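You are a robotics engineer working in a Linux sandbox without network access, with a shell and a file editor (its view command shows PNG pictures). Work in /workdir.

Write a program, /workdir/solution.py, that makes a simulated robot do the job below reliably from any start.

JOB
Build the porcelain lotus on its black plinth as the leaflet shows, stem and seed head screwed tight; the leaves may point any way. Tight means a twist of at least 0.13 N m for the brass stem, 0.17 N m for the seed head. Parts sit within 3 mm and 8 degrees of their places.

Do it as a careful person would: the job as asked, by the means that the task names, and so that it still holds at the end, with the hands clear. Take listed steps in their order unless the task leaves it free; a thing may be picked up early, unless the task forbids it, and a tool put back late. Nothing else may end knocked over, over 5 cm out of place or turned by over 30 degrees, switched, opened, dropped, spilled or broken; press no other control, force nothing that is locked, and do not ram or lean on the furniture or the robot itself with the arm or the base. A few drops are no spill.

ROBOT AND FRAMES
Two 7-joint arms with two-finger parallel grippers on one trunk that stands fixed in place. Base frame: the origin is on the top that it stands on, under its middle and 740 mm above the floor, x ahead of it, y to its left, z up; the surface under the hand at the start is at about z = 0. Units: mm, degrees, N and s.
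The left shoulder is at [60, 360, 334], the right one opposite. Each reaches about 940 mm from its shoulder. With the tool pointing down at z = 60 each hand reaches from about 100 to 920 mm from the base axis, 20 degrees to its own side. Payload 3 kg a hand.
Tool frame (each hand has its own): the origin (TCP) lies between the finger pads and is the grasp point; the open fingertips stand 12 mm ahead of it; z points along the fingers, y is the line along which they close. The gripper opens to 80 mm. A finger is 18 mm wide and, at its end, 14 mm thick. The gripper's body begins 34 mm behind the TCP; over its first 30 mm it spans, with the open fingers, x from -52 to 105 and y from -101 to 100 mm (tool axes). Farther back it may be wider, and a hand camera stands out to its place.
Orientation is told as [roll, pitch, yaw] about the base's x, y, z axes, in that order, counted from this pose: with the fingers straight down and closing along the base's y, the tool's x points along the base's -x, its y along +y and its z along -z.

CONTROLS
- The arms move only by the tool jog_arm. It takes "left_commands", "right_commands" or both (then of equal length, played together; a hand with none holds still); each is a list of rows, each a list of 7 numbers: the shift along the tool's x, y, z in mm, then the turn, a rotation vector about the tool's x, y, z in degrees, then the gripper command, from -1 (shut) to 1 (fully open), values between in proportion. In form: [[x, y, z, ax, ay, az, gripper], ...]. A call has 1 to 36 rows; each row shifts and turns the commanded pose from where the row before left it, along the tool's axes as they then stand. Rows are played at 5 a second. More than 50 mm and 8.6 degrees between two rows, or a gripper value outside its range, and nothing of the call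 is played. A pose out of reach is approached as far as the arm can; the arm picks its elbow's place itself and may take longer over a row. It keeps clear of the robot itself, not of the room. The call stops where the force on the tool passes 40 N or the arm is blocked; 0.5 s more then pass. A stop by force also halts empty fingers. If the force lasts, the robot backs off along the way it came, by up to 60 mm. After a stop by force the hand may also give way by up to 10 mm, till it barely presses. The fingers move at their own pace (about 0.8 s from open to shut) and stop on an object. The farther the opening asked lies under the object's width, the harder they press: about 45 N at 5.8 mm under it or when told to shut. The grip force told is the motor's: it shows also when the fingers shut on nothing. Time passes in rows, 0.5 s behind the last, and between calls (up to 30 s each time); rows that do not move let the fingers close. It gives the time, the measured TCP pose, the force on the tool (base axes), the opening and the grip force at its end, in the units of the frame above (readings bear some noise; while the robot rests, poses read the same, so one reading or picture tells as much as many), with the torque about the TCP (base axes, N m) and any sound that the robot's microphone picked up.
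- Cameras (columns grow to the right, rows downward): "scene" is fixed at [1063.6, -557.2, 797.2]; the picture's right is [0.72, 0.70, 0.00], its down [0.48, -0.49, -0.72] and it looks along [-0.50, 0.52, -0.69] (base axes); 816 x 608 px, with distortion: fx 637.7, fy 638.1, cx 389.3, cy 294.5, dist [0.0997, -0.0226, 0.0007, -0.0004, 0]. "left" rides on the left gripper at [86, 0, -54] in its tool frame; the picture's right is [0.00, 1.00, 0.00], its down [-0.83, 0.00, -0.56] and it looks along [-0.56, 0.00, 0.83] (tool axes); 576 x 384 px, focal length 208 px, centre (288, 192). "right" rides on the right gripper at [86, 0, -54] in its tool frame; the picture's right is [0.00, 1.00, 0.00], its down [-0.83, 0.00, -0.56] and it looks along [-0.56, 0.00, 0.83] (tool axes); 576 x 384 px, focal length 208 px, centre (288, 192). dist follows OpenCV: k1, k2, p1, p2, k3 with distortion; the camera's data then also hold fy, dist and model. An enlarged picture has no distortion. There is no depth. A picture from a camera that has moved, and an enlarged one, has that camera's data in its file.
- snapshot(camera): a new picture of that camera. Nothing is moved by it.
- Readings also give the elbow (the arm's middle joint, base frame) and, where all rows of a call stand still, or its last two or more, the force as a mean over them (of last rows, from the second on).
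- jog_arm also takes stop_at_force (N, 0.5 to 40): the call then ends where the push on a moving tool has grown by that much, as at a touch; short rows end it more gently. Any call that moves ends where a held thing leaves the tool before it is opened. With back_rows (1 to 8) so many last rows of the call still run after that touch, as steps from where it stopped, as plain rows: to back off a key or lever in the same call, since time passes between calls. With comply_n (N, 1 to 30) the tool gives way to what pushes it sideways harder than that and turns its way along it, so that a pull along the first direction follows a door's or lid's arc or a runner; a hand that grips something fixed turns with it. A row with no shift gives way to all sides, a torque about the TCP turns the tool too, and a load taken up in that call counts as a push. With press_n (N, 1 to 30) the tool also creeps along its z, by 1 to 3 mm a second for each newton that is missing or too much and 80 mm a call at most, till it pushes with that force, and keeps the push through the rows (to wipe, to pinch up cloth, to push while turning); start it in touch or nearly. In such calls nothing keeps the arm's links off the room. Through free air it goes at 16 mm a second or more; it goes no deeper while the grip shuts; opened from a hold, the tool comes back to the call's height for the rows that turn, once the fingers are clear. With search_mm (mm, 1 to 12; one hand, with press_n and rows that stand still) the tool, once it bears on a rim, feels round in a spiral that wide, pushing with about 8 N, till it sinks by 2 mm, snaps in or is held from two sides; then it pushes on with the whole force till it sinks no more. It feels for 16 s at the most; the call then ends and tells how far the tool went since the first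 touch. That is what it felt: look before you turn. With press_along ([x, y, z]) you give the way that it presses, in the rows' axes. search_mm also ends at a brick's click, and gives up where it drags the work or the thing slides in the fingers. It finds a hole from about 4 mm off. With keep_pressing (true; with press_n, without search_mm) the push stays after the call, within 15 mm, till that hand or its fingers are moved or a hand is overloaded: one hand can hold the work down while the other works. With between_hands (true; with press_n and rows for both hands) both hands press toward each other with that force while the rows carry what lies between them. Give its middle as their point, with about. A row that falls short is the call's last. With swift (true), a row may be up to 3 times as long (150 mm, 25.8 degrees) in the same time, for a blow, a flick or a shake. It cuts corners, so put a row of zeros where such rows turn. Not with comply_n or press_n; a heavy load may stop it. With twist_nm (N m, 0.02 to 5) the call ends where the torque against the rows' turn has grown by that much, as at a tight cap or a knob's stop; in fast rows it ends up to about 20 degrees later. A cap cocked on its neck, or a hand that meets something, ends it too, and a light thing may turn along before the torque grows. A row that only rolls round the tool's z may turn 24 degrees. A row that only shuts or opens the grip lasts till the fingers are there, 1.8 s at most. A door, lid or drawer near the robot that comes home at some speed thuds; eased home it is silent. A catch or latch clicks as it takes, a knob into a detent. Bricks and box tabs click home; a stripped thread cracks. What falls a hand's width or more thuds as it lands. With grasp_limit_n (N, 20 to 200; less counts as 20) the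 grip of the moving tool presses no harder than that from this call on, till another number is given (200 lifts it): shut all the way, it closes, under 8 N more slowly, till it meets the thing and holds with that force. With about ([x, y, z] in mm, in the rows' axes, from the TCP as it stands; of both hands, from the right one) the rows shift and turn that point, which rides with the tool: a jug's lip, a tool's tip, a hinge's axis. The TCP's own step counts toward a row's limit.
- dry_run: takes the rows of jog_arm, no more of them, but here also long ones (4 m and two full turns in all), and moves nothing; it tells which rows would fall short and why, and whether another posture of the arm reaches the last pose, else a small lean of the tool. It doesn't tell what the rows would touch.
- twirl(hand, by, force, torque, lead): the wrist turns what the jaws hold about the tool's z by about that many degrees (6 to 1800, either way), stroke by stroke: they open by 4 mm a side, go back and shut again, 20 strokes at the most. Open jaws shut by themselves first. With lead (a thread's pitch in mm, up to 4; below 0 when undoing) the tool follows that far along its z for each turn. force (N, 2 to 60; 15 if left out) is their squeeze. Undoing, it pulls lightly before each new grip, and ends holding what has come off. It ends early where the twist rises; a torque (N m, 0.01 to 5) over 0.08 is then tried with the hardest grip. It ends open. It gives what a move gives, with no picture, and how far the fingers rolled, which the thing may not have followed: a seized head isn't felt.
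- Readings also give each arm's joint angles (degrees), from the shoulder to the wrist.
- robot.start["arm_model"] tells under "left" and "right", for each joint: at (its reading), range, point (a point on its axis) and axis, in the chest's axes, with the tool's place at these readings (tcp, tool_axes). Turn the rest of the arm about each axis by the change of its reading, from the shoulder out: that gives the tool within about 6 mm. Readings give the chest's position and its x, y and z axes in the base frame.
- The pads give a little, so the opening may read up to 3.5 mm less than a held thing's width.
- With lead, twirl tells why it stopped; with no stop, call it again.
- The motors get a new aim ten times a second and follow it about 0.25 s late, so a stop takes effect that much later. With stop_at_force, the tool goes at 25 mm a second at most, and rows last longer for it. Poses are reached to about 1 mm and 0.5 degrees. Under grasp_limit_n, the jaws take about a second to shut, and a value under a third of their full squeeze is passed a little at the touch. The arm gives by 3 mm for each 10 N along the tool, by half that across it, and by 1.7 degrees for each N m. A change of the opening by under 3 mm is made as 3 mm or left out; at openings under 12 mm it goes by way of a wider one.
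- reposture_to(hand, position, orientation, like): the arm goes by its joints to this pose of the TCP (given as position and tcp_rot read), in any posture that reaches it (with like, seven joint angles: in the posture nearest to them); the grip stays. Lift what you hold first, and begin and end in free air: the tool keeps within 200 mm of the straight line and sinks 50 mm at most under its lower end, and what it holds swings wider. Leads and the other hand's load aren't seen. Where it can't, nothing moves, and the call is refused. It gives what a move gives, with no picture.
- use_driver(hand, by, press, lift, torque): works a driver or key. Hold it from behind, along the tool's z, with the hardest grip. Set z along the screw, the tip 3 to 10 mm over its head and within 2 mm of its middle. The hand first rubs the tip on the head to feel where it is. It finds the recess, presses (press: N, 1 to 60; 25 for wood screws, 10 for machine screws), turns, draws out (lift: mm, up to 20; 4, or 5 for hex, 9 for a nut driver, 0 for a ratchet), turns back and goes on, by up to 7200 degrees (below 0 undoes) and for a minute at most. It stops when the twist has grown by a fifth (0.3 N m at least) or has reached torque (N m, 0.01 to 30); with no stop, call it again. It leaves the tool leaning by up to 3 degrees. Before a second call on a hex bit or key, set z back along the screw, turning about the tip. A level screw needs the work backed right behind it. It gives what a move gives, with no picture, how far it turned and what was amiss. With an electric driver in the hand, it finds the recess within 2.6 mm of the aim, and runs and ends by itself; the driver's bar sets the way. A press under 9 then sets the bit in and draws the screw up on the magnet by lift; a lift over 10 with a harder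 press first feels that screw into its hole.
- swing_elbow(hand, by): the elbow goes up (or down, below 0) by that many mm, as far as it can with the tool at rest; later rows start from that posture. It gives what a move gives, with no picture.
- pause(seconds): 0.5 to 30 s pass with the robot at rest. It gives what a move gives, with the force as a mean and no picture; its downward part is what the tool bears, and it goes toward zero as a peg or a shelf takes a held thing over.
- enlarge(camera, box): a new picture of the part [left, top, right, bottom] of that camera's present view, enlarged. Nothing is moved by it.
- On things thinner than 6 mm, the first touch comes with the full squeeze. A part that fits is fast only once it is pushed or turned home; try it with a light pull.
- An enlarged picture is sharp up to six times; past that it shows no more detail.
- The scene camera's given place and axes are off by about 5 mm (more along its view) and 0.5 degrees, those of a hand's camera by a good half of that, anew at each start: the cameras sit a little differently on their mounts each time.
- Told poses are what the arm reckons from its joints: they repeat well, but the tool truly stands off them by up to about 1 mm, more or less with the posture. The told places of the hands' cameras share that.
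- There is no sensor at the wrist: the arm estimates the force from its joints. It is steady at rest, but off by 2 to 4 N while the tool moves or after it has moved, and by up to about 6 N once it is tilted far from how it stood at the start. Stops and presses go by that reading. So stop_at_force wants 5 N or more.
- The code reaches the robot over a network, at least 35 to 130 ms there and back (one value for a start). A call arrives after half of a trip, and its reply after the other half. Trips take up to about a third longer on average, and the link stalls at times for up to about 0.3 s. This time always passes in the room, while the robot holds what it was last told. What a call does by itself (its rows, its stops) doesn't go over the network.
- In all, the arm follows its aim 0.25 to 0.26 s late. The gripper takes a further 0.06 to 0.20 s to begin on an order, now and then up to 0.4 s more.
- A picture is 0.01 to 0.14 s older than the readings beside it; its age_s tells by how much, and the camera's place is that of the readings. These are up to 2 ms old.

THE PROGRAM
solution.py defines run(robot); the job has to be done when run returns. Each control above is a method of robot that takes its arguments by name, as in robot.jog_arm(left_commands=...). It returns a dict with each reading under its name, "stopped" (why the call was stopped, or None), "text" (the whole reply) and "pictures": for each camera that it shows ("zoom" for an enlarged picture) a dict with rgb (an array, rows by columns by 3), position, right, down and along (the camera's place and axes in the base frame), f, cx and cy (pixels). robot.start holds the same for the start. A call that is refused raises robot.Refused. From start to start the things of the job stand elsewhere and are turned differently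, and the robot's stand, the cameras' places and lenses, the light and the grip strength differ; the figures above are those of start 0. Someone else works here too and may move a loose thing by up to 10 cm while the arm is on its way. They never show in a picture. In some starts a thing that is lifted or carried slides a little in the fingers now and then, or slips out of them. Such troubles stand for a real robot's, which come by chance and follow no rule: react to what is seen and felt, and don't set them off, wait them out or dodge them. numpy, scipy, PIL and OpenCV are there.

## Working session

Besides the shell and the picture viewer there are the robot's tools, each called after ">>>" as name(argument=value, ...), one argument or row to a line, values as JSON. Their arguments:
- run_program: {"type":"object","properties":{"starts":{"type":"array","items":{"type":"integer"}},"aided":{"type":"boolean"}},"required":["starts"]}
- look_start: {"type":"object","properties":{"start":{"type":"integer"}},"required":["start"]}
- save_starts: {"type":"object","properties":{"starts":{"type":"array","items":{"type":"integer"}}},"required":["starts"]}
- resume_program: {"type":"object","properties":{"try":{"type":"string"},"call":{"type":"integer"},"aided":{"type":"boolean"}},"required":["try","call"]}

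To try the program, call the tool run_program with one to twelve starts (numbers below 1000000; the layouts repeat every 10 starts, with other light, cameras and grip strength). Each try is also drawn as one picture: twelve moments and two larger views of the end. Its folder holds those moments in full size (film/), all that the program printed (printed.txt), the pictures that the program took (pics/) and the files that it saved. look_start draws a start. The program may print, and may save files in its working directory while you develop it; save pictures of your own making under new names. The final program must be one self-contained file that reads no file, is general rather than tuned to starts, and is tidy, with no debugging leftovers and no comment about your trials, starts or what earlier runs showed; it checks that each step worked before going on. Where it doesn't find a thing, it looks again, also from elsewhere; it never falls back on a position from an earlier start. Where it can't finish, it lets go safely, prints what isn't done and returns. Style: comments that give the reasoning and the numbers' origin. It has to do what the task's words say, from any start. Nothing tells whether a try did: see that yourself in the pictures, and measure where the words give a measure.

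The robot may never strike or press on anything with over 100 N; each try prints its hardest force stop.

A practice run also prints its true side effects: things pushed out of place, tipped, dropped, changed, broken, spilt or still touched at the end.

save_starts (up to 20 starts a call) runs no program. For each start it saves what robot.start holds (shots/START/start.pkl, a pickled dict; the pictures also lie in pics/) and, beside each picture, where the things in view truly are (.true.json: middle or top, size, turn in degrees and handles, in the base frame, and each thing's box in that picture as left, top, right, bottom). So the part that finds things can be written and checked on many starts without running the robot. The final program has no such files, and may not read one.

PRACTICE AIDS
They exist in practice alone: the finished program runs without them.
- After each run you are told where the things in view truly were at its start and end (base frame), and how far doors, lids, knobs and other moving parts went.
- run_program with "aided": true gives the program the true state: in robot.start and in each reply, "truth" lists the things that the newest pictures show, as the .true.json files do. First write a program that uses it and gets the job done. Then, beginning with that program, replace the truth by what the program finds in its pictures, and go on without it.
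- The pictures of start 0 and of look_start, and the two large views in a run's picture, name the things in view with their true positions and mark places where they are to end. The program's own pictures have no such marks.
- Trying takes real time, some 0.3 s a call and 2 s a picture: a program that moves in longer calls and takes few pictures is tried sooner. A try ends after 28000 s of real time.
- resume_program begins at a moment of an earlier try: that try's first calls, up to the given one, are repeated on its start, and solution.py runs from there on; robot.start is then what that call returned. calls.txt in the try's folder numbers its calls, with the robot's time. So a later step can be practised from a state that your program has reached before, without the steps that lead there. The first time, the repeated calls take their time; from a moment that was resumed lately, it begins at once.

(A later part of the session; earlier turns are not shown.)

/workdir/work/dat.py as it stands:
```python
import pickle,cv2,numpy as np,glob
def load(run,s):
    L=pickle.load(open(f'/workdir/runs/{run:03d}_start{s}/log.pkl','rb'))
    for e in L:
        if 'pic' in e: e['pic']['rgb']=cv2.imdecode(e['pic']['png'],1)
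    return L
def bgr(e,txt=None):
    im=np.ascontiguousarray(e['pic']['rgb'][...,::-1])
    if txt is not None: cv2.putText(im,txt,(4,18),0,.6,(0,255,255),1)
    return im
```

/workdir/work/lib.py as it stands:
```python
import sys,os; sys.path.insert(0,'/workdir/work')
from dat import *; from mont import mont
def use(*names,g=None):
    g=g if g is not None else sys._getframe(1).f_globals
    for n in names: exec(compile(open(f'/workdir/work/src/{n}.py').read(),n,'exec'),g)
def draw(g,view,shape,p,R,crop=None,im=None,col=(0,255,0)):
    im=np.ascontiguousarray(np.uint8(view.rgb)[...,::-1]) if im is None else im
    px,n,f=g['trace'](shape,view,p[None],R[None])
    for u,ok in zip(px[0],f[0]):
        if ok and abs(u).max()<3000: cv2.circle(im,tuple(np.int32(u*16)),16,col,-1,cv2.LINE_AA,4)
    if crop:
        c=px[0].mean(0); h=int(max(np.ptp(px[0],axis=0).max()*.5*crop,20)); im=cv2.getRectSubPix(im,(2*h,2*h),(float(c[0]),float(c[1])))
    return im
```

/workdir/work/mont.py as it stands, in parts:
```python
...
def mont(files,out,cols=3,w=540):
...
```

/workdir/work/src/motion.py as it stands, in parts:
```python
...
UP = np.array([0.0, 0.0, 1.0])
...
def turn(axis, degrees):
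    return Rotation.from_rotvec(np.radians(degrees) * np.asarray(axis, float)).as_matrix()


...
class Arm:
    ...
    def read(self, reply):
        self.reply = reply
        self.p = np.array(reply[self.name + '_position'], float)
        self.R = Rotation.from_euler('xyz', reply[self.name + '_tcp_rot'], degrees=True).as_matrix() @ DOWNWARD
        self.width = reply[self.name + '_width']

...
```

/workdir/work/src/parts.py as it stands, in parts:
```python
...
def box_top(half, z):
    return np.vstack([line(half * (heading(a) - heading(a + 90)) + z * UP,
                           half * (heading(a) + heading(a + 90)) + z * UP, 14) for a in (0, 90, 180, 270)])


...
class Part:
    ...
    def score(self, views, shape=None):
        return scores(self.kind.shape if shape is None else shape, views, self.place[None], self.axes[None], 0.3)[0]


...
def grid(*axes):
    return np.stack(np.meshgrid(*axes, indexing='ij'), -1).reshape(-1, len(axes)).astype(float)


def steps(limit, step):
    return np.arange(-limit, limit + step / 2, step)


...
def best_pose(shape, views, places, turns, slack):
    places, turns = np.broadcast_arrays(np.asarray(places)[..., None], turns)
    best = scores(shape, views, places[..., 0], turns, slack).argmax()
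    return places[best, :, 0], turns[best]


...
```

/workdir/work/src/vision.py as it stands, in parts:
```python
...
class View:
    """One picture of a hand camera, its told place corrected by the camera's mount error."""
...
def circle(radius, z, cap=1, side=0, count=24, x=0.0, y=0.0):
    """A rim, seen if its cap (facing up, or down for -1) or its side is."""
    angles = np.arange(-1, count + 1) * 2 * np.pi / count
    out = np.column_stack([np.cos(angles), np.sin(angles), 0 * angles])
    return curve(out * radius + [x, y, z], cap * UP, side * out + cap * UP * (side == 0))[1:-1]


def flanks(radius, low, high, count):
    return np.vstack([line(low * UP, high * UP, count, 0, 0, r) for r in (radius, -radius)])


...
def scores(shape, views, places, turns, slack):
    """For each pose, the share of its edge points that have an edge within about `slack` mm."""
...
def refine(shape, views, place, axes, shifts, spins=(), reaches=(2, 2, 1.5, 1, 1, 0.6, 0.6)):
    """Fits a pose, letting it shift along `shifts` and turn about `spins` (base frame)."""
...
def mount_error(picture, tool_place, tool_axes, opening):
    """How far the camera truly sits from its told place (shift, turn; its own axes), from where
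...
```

View /workdir/work/a.png

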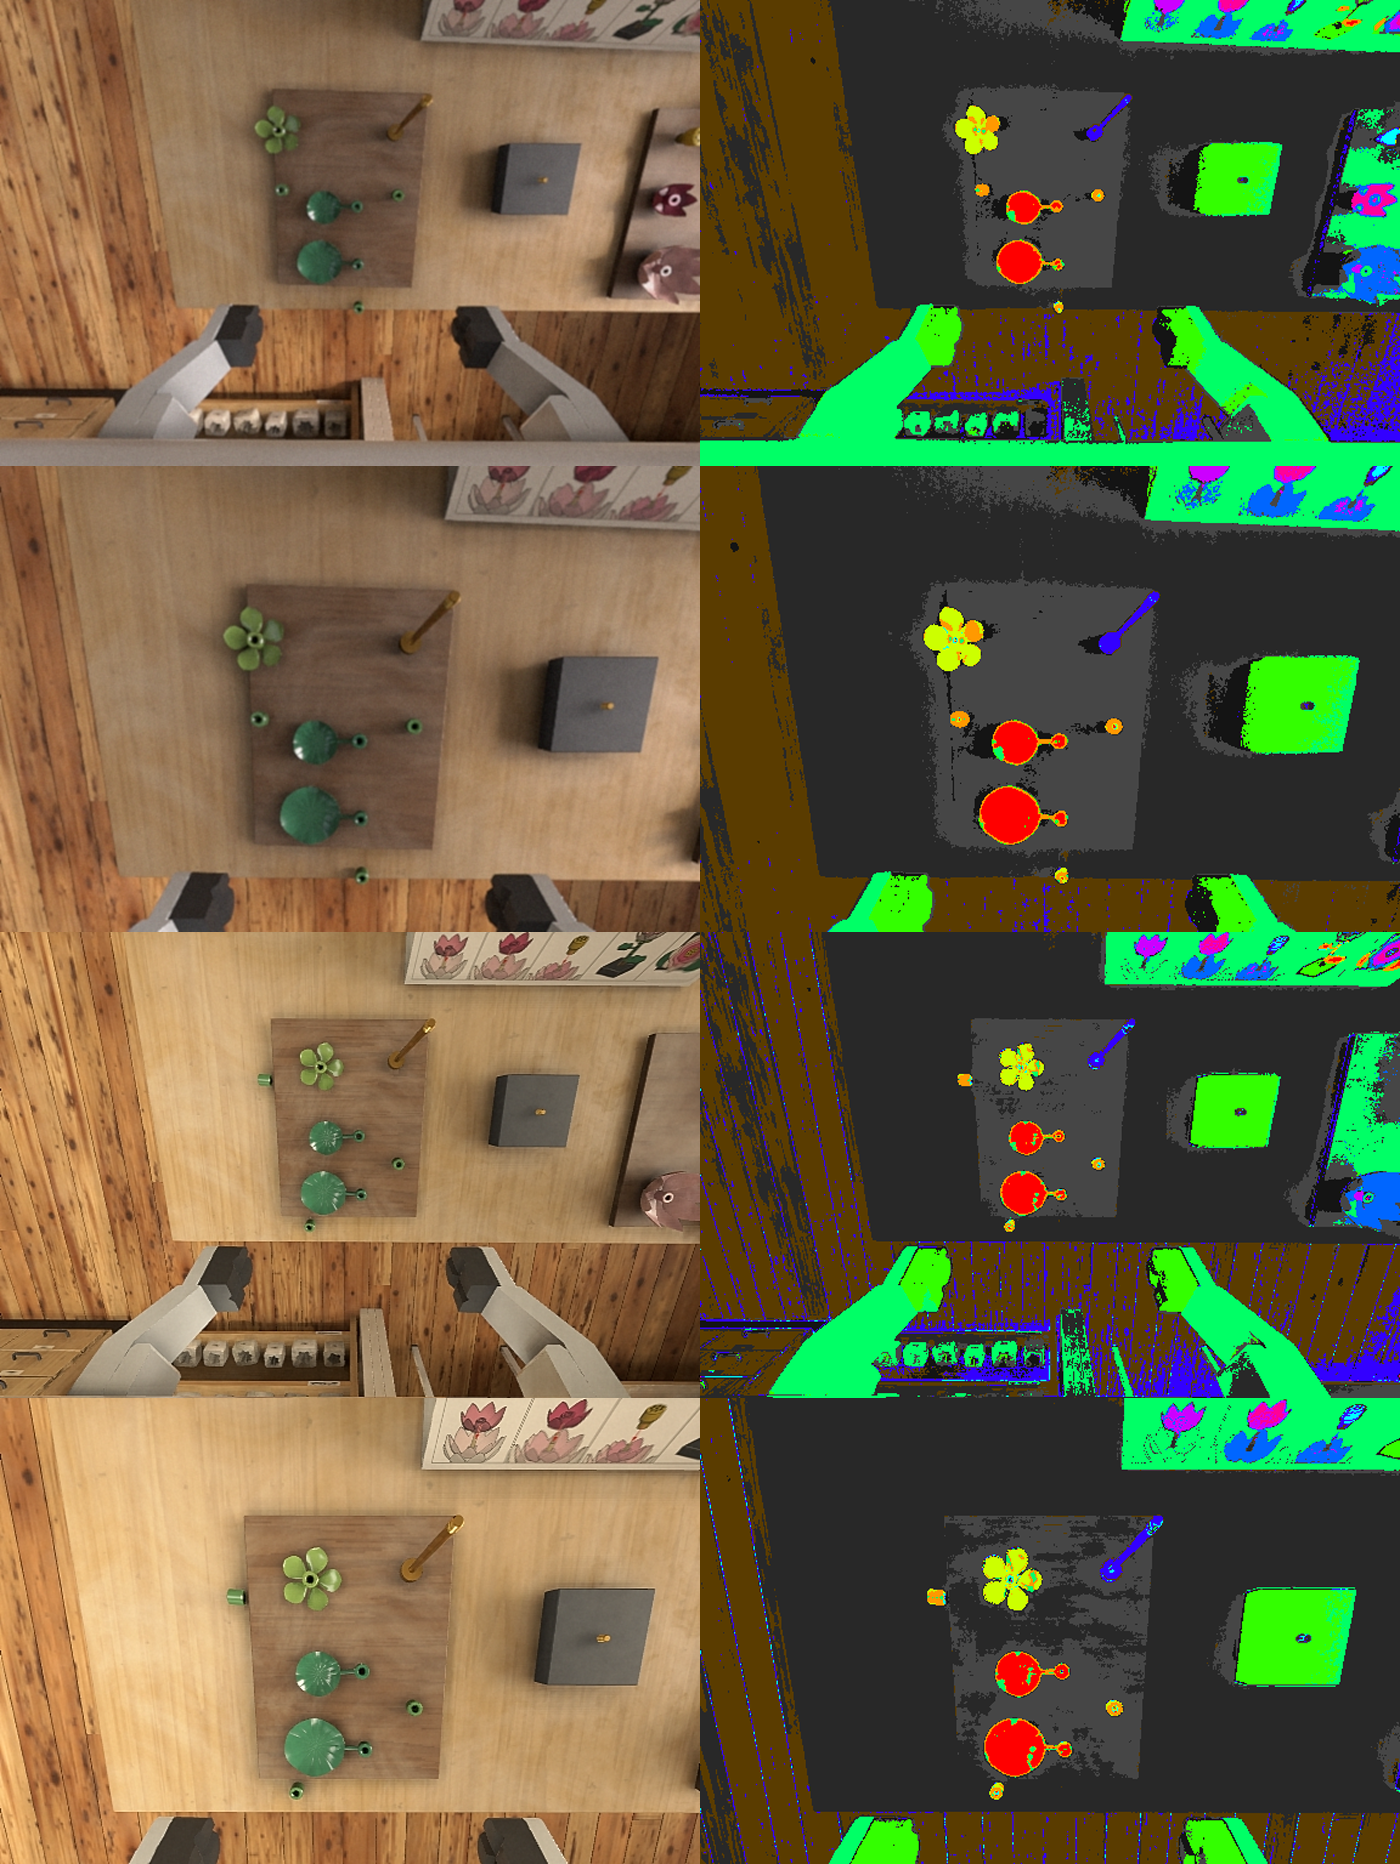

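```bash
cd /workdir/work; cat > t_st.py <<'E'
from lib import *
use('motion','vision','parts')
ims=[]
for s in (21,22,24):
    L=load(14,s)
    for tag in('pre stem','held stem','held stem top','plinth held','tip above','tip v','tip 40'):
        e=next(e for e in L if e['tag']==tag)
        if tag!='tip above': ims.append(bgr(e,f'{s} {tag}'))
mont(ims,'a.png',3,520)
E
python3 t_st.py
```

```text
(no output)
```

View /workdir/work/a.png

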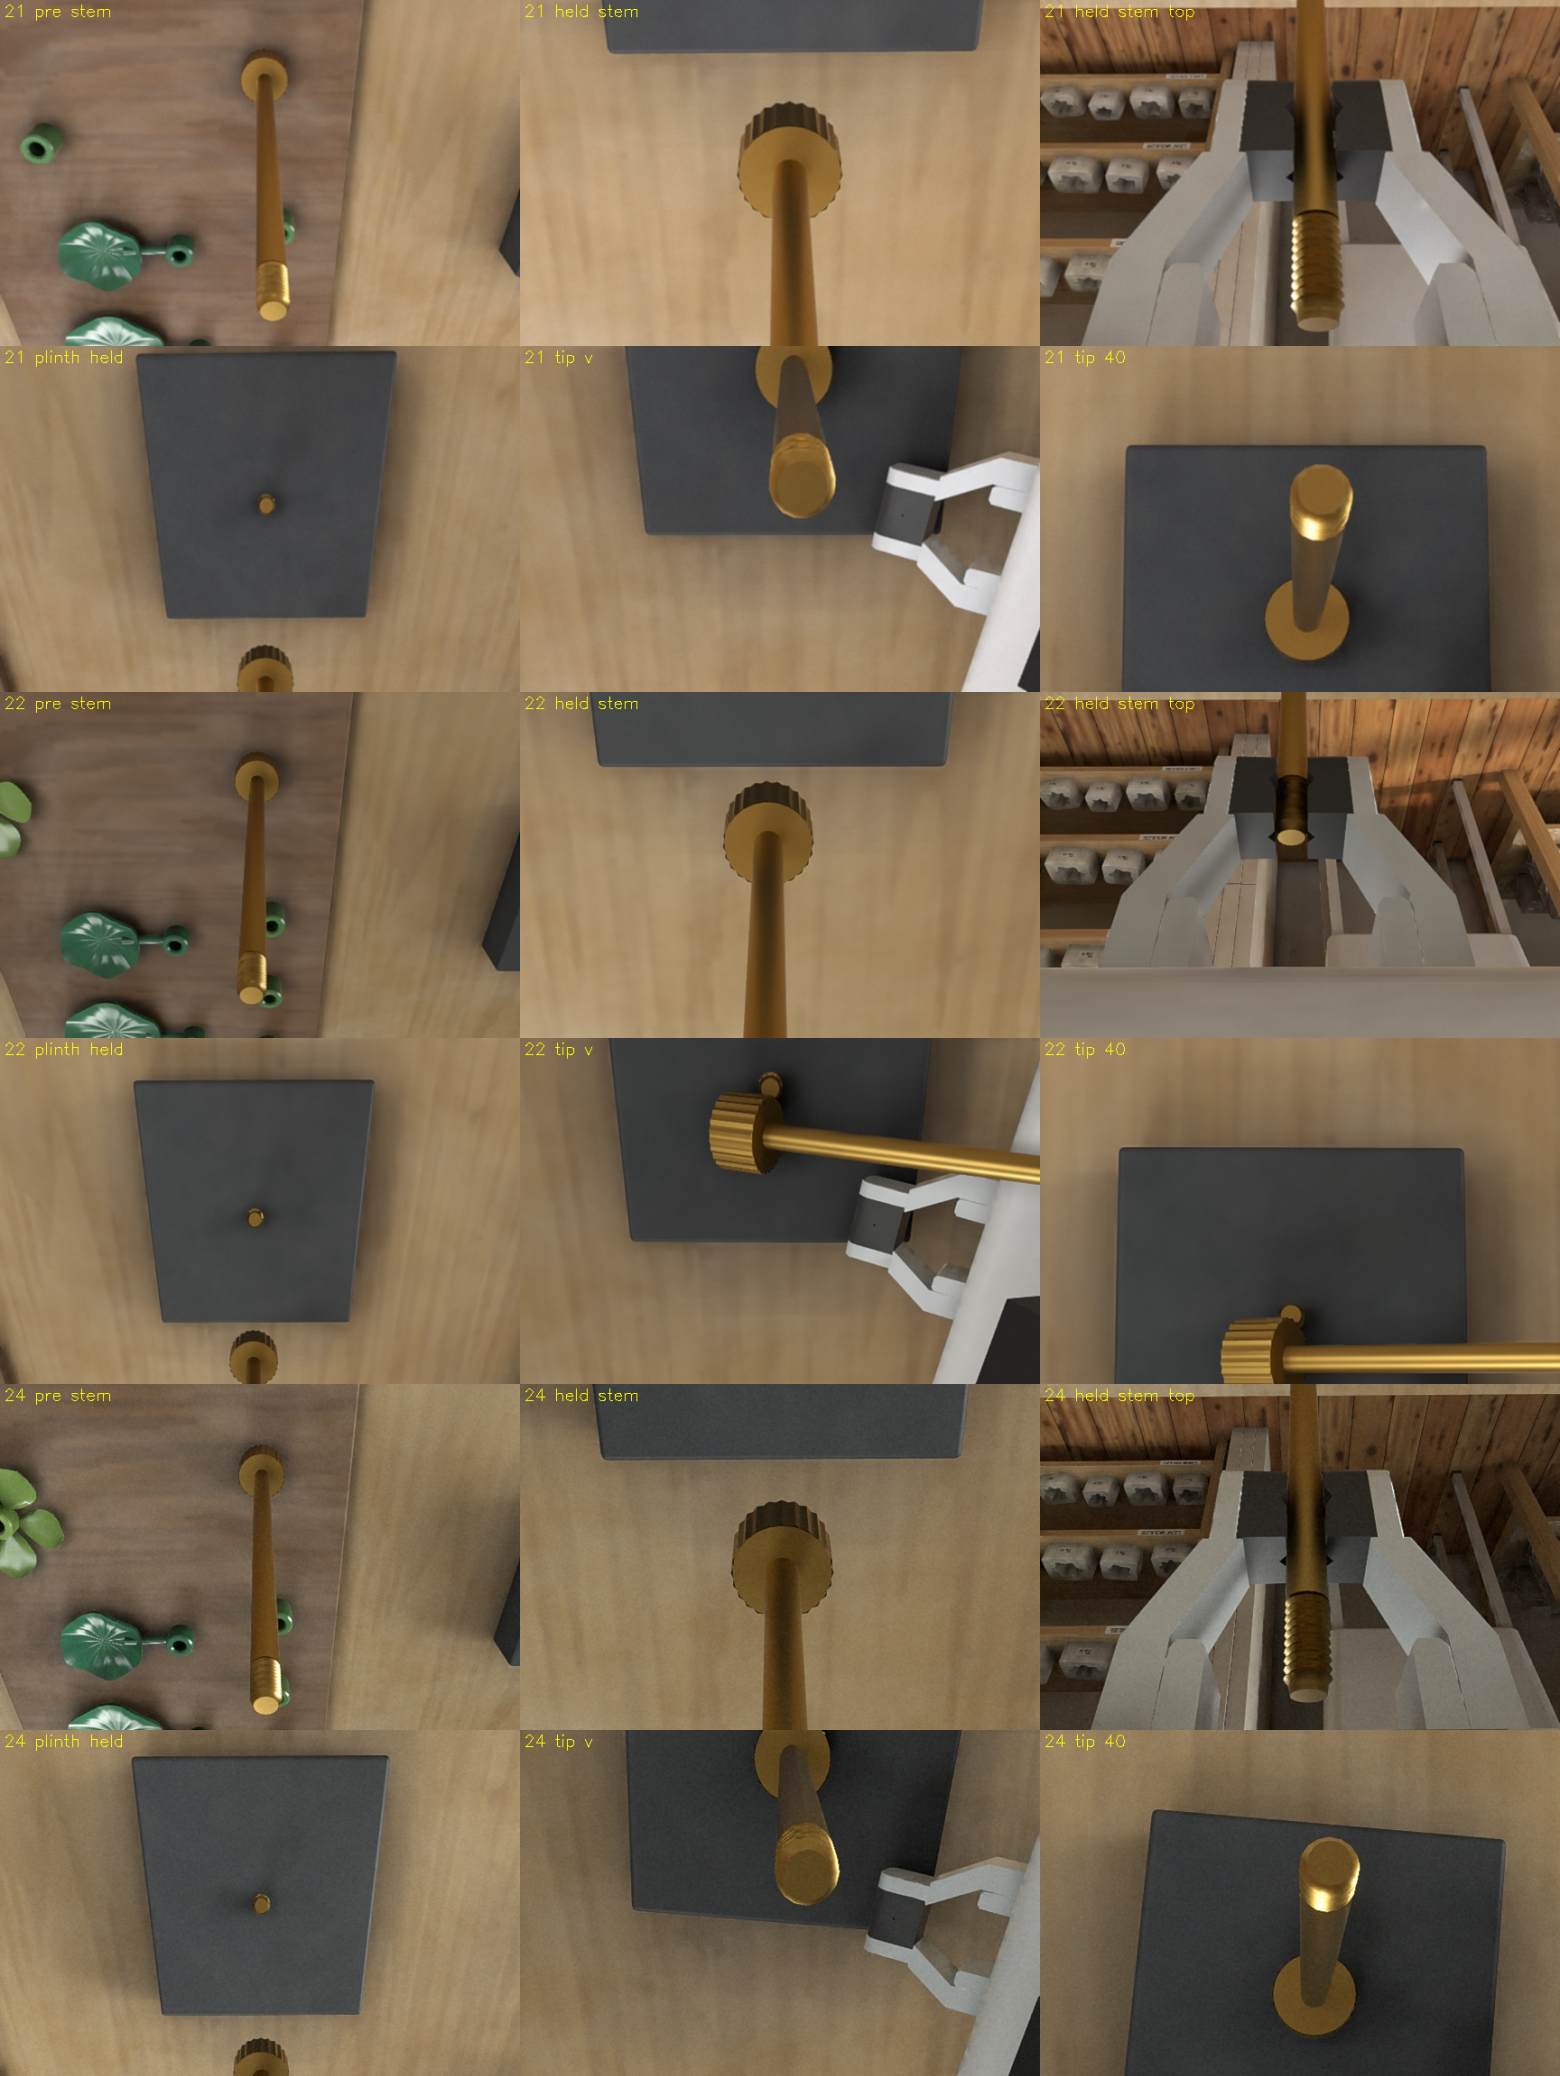

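```bash
cd /workdir/work; cat > t_st.py <<'E'
from lib import *
use('motion','vision','parts')
cal=pickle.load(open('cal.pkl','rb'))
a=np.column_stack([[0,1,0],[-.8271,0,-.5621],[-.5621,0,.8271]])
np.set_printoptions(suppress=True,precision=2,linewidth=200)
ims=[]; I=np.eye(3); G=globals()
def tr(e,n): return next((t for t in e['truth'] if n in t['name']),None)
for s in range(20,30):
    L=load(14,s); g=lambda tag:next(e for e in L if e['tag']==tag and e['hand']=='right')
    e=g('fingers'); c=e['pic']; R=np.column_stack([c['right'],c['down'],c['along']])@a.T
    M,sc=mount_error(c,c['position']-R@[86.3,0,-54.5],R,80); V=lambda tag:View(g(tag)['pic'],M)
    e=g('held stem'); vs=[V('held stem'),V('held stem top')]
    sl=np.arange(-10,30,1.); turns=turn(grid([0],steps(3,.5),[0]),1)
    P=(e['p']-turns[:,:,2][:,None]*(155+sl)[:,None]).reshape(-1,3); T=np.repeat(turns,len(sl),0)
    p,R=best_pose(STEM.shape,vs,P,T,1); p,R=refine(STEM.shape,vs,p,R,I,I[:2])
    out=f"{s} base-tcp {p-e['p']} ax {np.degrees(R[:2,2])} tool {np.degrees(-e['R'][:2,2])} at tcp {(p+R[:,2]*(e['p'][2]-p[2])-e['p'])[:2]} sc {Part(STEM,p,R).score(vs):.2f} truth {np.array(tr(e,'brass')['centre'])-p-R[:,2]*90.5}"
    if s in(21,24): ims+=[draw(G,vs[0],FOOT,p,R,crop=1.6),draw(G,vs[1],TIP[:36],p,R,crop=1.4)]
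    v=V('plinth held'); C=np.array([*tr(g('plinth held'),'plinth')['centre'][:2],0.])
    p,R=best_pose(STUD,[v],C+grid(steps(6,1),steps(6,1),[0]),I[None],1); p,R=refine(STUD,[v],p,R,I[:2],reaches=(1,1,.6,.4))
    out+=f"\n   stud {(p-C)[:2]} {Part(STEM,p,R).score([v],STUD):.2f}"
    p2,R2=refine(box_top(55,29),[v],C,I,I[:2],[UP]); out+=f" box {(p2-C)[:2]} {Part(STEM,p2,R2).score([v],box_top(55,29)):.2f}"
    if s in(21,24): ims+=[draw(G,v,STUD,p,R,crop=1.6)]
    for tag in('tip v','tip 40'):
        v=V(tag); C=np.array([*tr(g(tag),'plinth')['centre'][:2],30.])
        p,R=best_pose(TIP,[v],C+grid(steps(7,1),steps(7,1),[0]),I[None],.7); p,R=refine(TIP,[v],p,R,I[:2],reaches=(1,1,.6,.4))
        out+=f" {tag} {(p-C)[:2]} {Part(STEM,p,R).score([v],TIP):.2f}"
        if s in(21,24): ims+=[draw(G,v,TIP,p,R,crop=1.4)]
    print(out)
mont(ims,'a.png',5,340)
E
python3 t_st.py
```

```text
20 base-tcp [   1.15    0.65 -155.8 ] ax [-1.26 -0.54] tool [ 0.1 -0.2] at tcp [-2.28 -0.81] sc 0.24 truth [ 1.14 -0.1  -0.18]
   stud [-0.11  0.93] 0.70 box [ 0.18 -0.66] 0.74 tip v [ 0.06 -0.06] 0.62 tip 40 [-1.07  0.14] 0.55
21 base-tcp [   1.14   -0.29 -153.18] ax [-0.36  0.05] tool [-0.1  0.3] at tcp [ 0.18 -0.15] sc 0.28 truth [ 0.13  0.21 -1.82]
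   stud [-0.29  1.01] 0.75 box [-0.2   0.41] 0.74 tip v [-0.37 -0.07] 0.59 tip 40 [-0.11  0.05] 0.67
22 base-tcp [  -0.15   -0.94 -174.85] ax [0.14 0.29] tool [0.  0.1] at tcp [ 0.27 -0.05] sc 0.31 truth [ 0.73 -0.12 -1.15]
   stud [-0.36  0.08] 0.66 box [-0.33 -0.5 ] 0.77 tip v [-7.07 -5.99] 0.18 tip 40 [-4.86 -7.08] 0.10
23 base-tcp [  -1.16   -1.36 -153.53] ax [0.04 0.28] tool [0.3 0.1] at tcp [-1.04 -0.61] sc 0.29 truth [ 0.49  0.92 -2.07]
   stud [-0.03 -0.4 ] 0.73 box [ 0.09 -0.79] 0.74 tip v [ 0.98 -0.95] 0.56 tip 40 [ 0.45 -1.07] 0.69
24 base-tcp [  -1.27    0.23 -152.59] ax [ 0.09 -0.09] tool [-0. -0.] at tcp [-1.03 -0.01] sc 0.28 truth [ 1.03  0.11 -1.71]
   stud [-0.19  0.99] 0.66 box [-0.34 -0.55] 0.78 tip v [-0.74  0.94] 0.52 tip 40 [-0.88  0.82] 0.63
25 base-tcp [  -2.59   -1.02 -149.26] ax [1.12 0.37] tool [-0.1  0.2] at tcp [ 0.32 -0.04] sc 0.30 truth [ 1.72 -0.27 -5.92]
   stud [-0.97  0.56] 0.73 box [-0.87 -0.47] 0.73 tip v [-0.86 -0.15] 0.63 tip 40 [-0.9 -0.8] 0.65
26 base-tcp [  -1.18   -0.5  -152.86] ax [-0.24  0.18] tool [-0.1  0.1] at tcp [-1.82 -0.01] sc 0.29 truth [ 1.56  0.21 -2.14]
   stud [-1.32 -0.06] 0.74 box [-1.56 -0.8 ] 0.74 tip v [-0.87  0.89] 0.58 tip 40 [-1.09 -0.09] 0.74
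27 base-tcp [  -0.24   -0.75 -155.38] ax [-0.16  0.03] tool [0.  0.4] at tcp [-0.68 -0.66] sc 0.26 truth [0.09 0.59 0.29]
   stud [-1.01  0.2 ] 0.68 box [-1.16 -0.29] 0.74 tip v [-0.95 -0.  ] 0.59 tip 40 [-0.92  0.03] 0.70
28 base-tcp [  -1.46    1.2  -152.18] ax [ 0.94 -0.5 ] tool [ 0.  -0.1] at tcp [ 1.04 -0.12] sc 0.28 truth [-0.02 -0.12 -2.31]
   stud [0.32 0.79] 0.74 box [ 0.58 -0.66] 0.80 tip v [5.83 7.17] 0.16 tip 40 [-7.05 -0.93] 0.08
29 base-tcp [  -0.25   -0.71 -153.58] ax [-0.55  0.06] tool [0.  0.2] at tcp [-1.73 -0.54] sc 0.28 truth [ 0.32  0.11 -1.22]
   stud [0.13 0.13] 0.72 box [ 0.27 -0.36] 0.76 tip v [ 0.81 -0.92] 0.55 tip 40 [ 1.13 -0.21] 0.69
```

View /workdir/work/a.png

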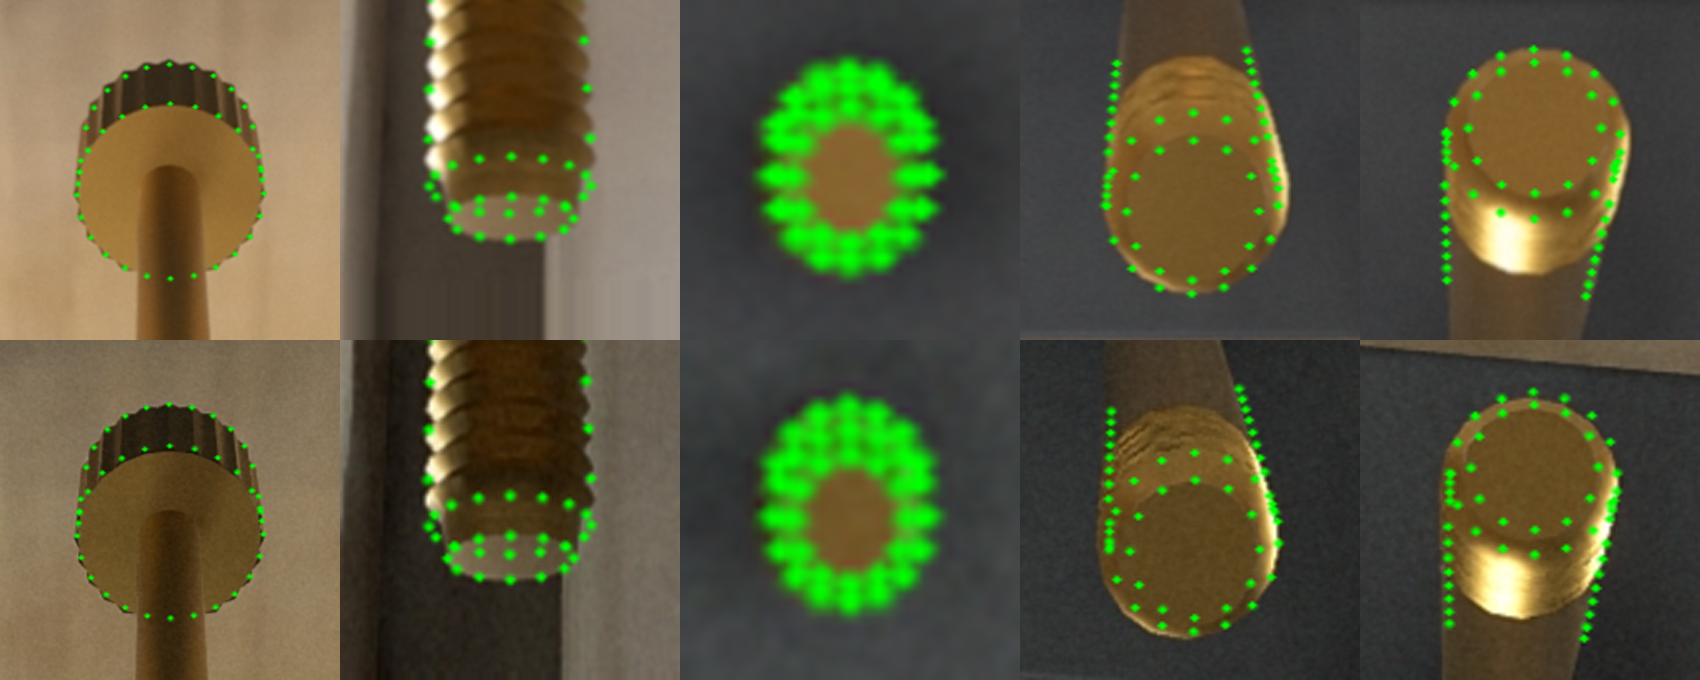

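```bash
cd /workdir/work; cat > t_tip.py <<'E'
from lib import *
use('motion','vision','parts')
a=np.column_stack([[0,1,0],[-.8271,0,-.5621],[-.5621,0,.8271]])
np.set_printoptions(suppress=True,precision=2,linewidth=200)
ims=[]; I=np.eye(3); G=globals(); H=181
def tr(e,n): return next((t for t in e['truth'] if n in t['name']),None)
def tip(q): return [circle(q[0],H,count=16),circle(q[1],H-q[2],cap=1,side=0,count=16),flanks(q[3],H-11,H-3,4),circle(q[4],H-q[5],cap=-1,side=1,count=16),flanks(q[6],135,H-13,8)]
D=[]; MM={}
for s in (20,21,23,24,25,26,27,29):
    L=load(14,s); g=lambda tag:next(e for e in L if e['tag']==tag and e['hand']=='right')
    e=g('fingers'); c=e['pic']; R=np.column_stack([c['right'],c['down'],c['along']])@a.T
    M,sc=mount_error(c,c['position']-R@[86.3,0,-54.5],R,80); V=lambda tag:View(g(tag)['pic'],M)
    for tag in('tip v','tip 40'):
        v=V(tag); C=np.array([*tr(g(tag),'plinth')['centre'][:2],30.]); D.append([v,C,C])
q=np.array([3.1,3.9,2.5,4,3.9,12,4])
for it in range(3):
    sh=np.vstack(tip(q))
    for d in D:
        p,R=best_pose(sh,[d[0]],d[1]+grid(steps(7,1),steps(7,1),[0]),I[None],.7); d[2],R=refine(sh,[d[0]],p,R,I[:2],reaches=(1,1,.6,.4,.3))
    def sc(q,k): return np.mean([scores(tip(q)[k],[d[0]],d[2][None],I[None],.1)[0] for d in D])
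    for idx,k,rng in(((0,),0,grid(np.arange(2.6,3.6,.05))),((1,2),1,grid(np.arange(3.4,4.4,.05),np.arange(1,5,.5))),((3,),2,grid(np.arange(3.5,4.5,.05))),((4,5),3,grid(np.arange(3.5,4.4,.1),np.arange(9,15,.5))),((6,),4,grid(np.arange(3.5,4.5,.05)))):
        vals=[]
        for r in rng:
            q2=q.copy(); q2[list(idx)]=r; vals.append(sc(q2,k))
        q[list(idx)]=rng[np.argmax(vals)]; print(k,round(max(vals),2),end='; ')
    print(q)
sh=np.vstack(tip(q))
print(np.array([[*(d[2]-d[1])[:2],scores(sh,[d[0]],d[2][None],I[None],.3)[0]] for d in D]).reshape(-1,6))
mont([draw(G,d[0],sh,d[2],I,crop=1.3) for d in D[:10]],'a.png',5,300)
E
python3 t_tip.py
```

```text
0 0.57; 1 0.61; 2 0.84; 3 0.71; 4 0.71; [ 3.5  4.   2.5  4.1  4.4 14.   4.1]
0 0.6; 1 0.64; 2 0.87; 3 0.82; 4 0.76; [ 3.3   4.    2.5   4.15  4.3  14.    4.15]
0 0.62; 1 0.65; 2 0.89; 3 0.85; 4 0.8; [ 3.3   4.05  3.    4.2   4.3  13.5   4.15]
[[-0.41  0.23  0.73 -0.65  0.52  0.73]
 [-0.2   0.05  0.7  -0.36  0.27  0.76]
 [ 0.66 -0.67  0.7   0.2  -0.98  0.79]
 [-0.24  0.77  0.71 -0.82  0.61  0.73]
 [-0.65 -0.29  0.71 -0.79 -0.49  0.75]
 [-0.63  0.77  0.68 -1.33 -0.01  0.77]
 [-0.71 -0.1   0.71 -1.14  0.1   0.77]
 [ 0.77 -0.67  0.72  0.82 -0.36  0.78]]
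```

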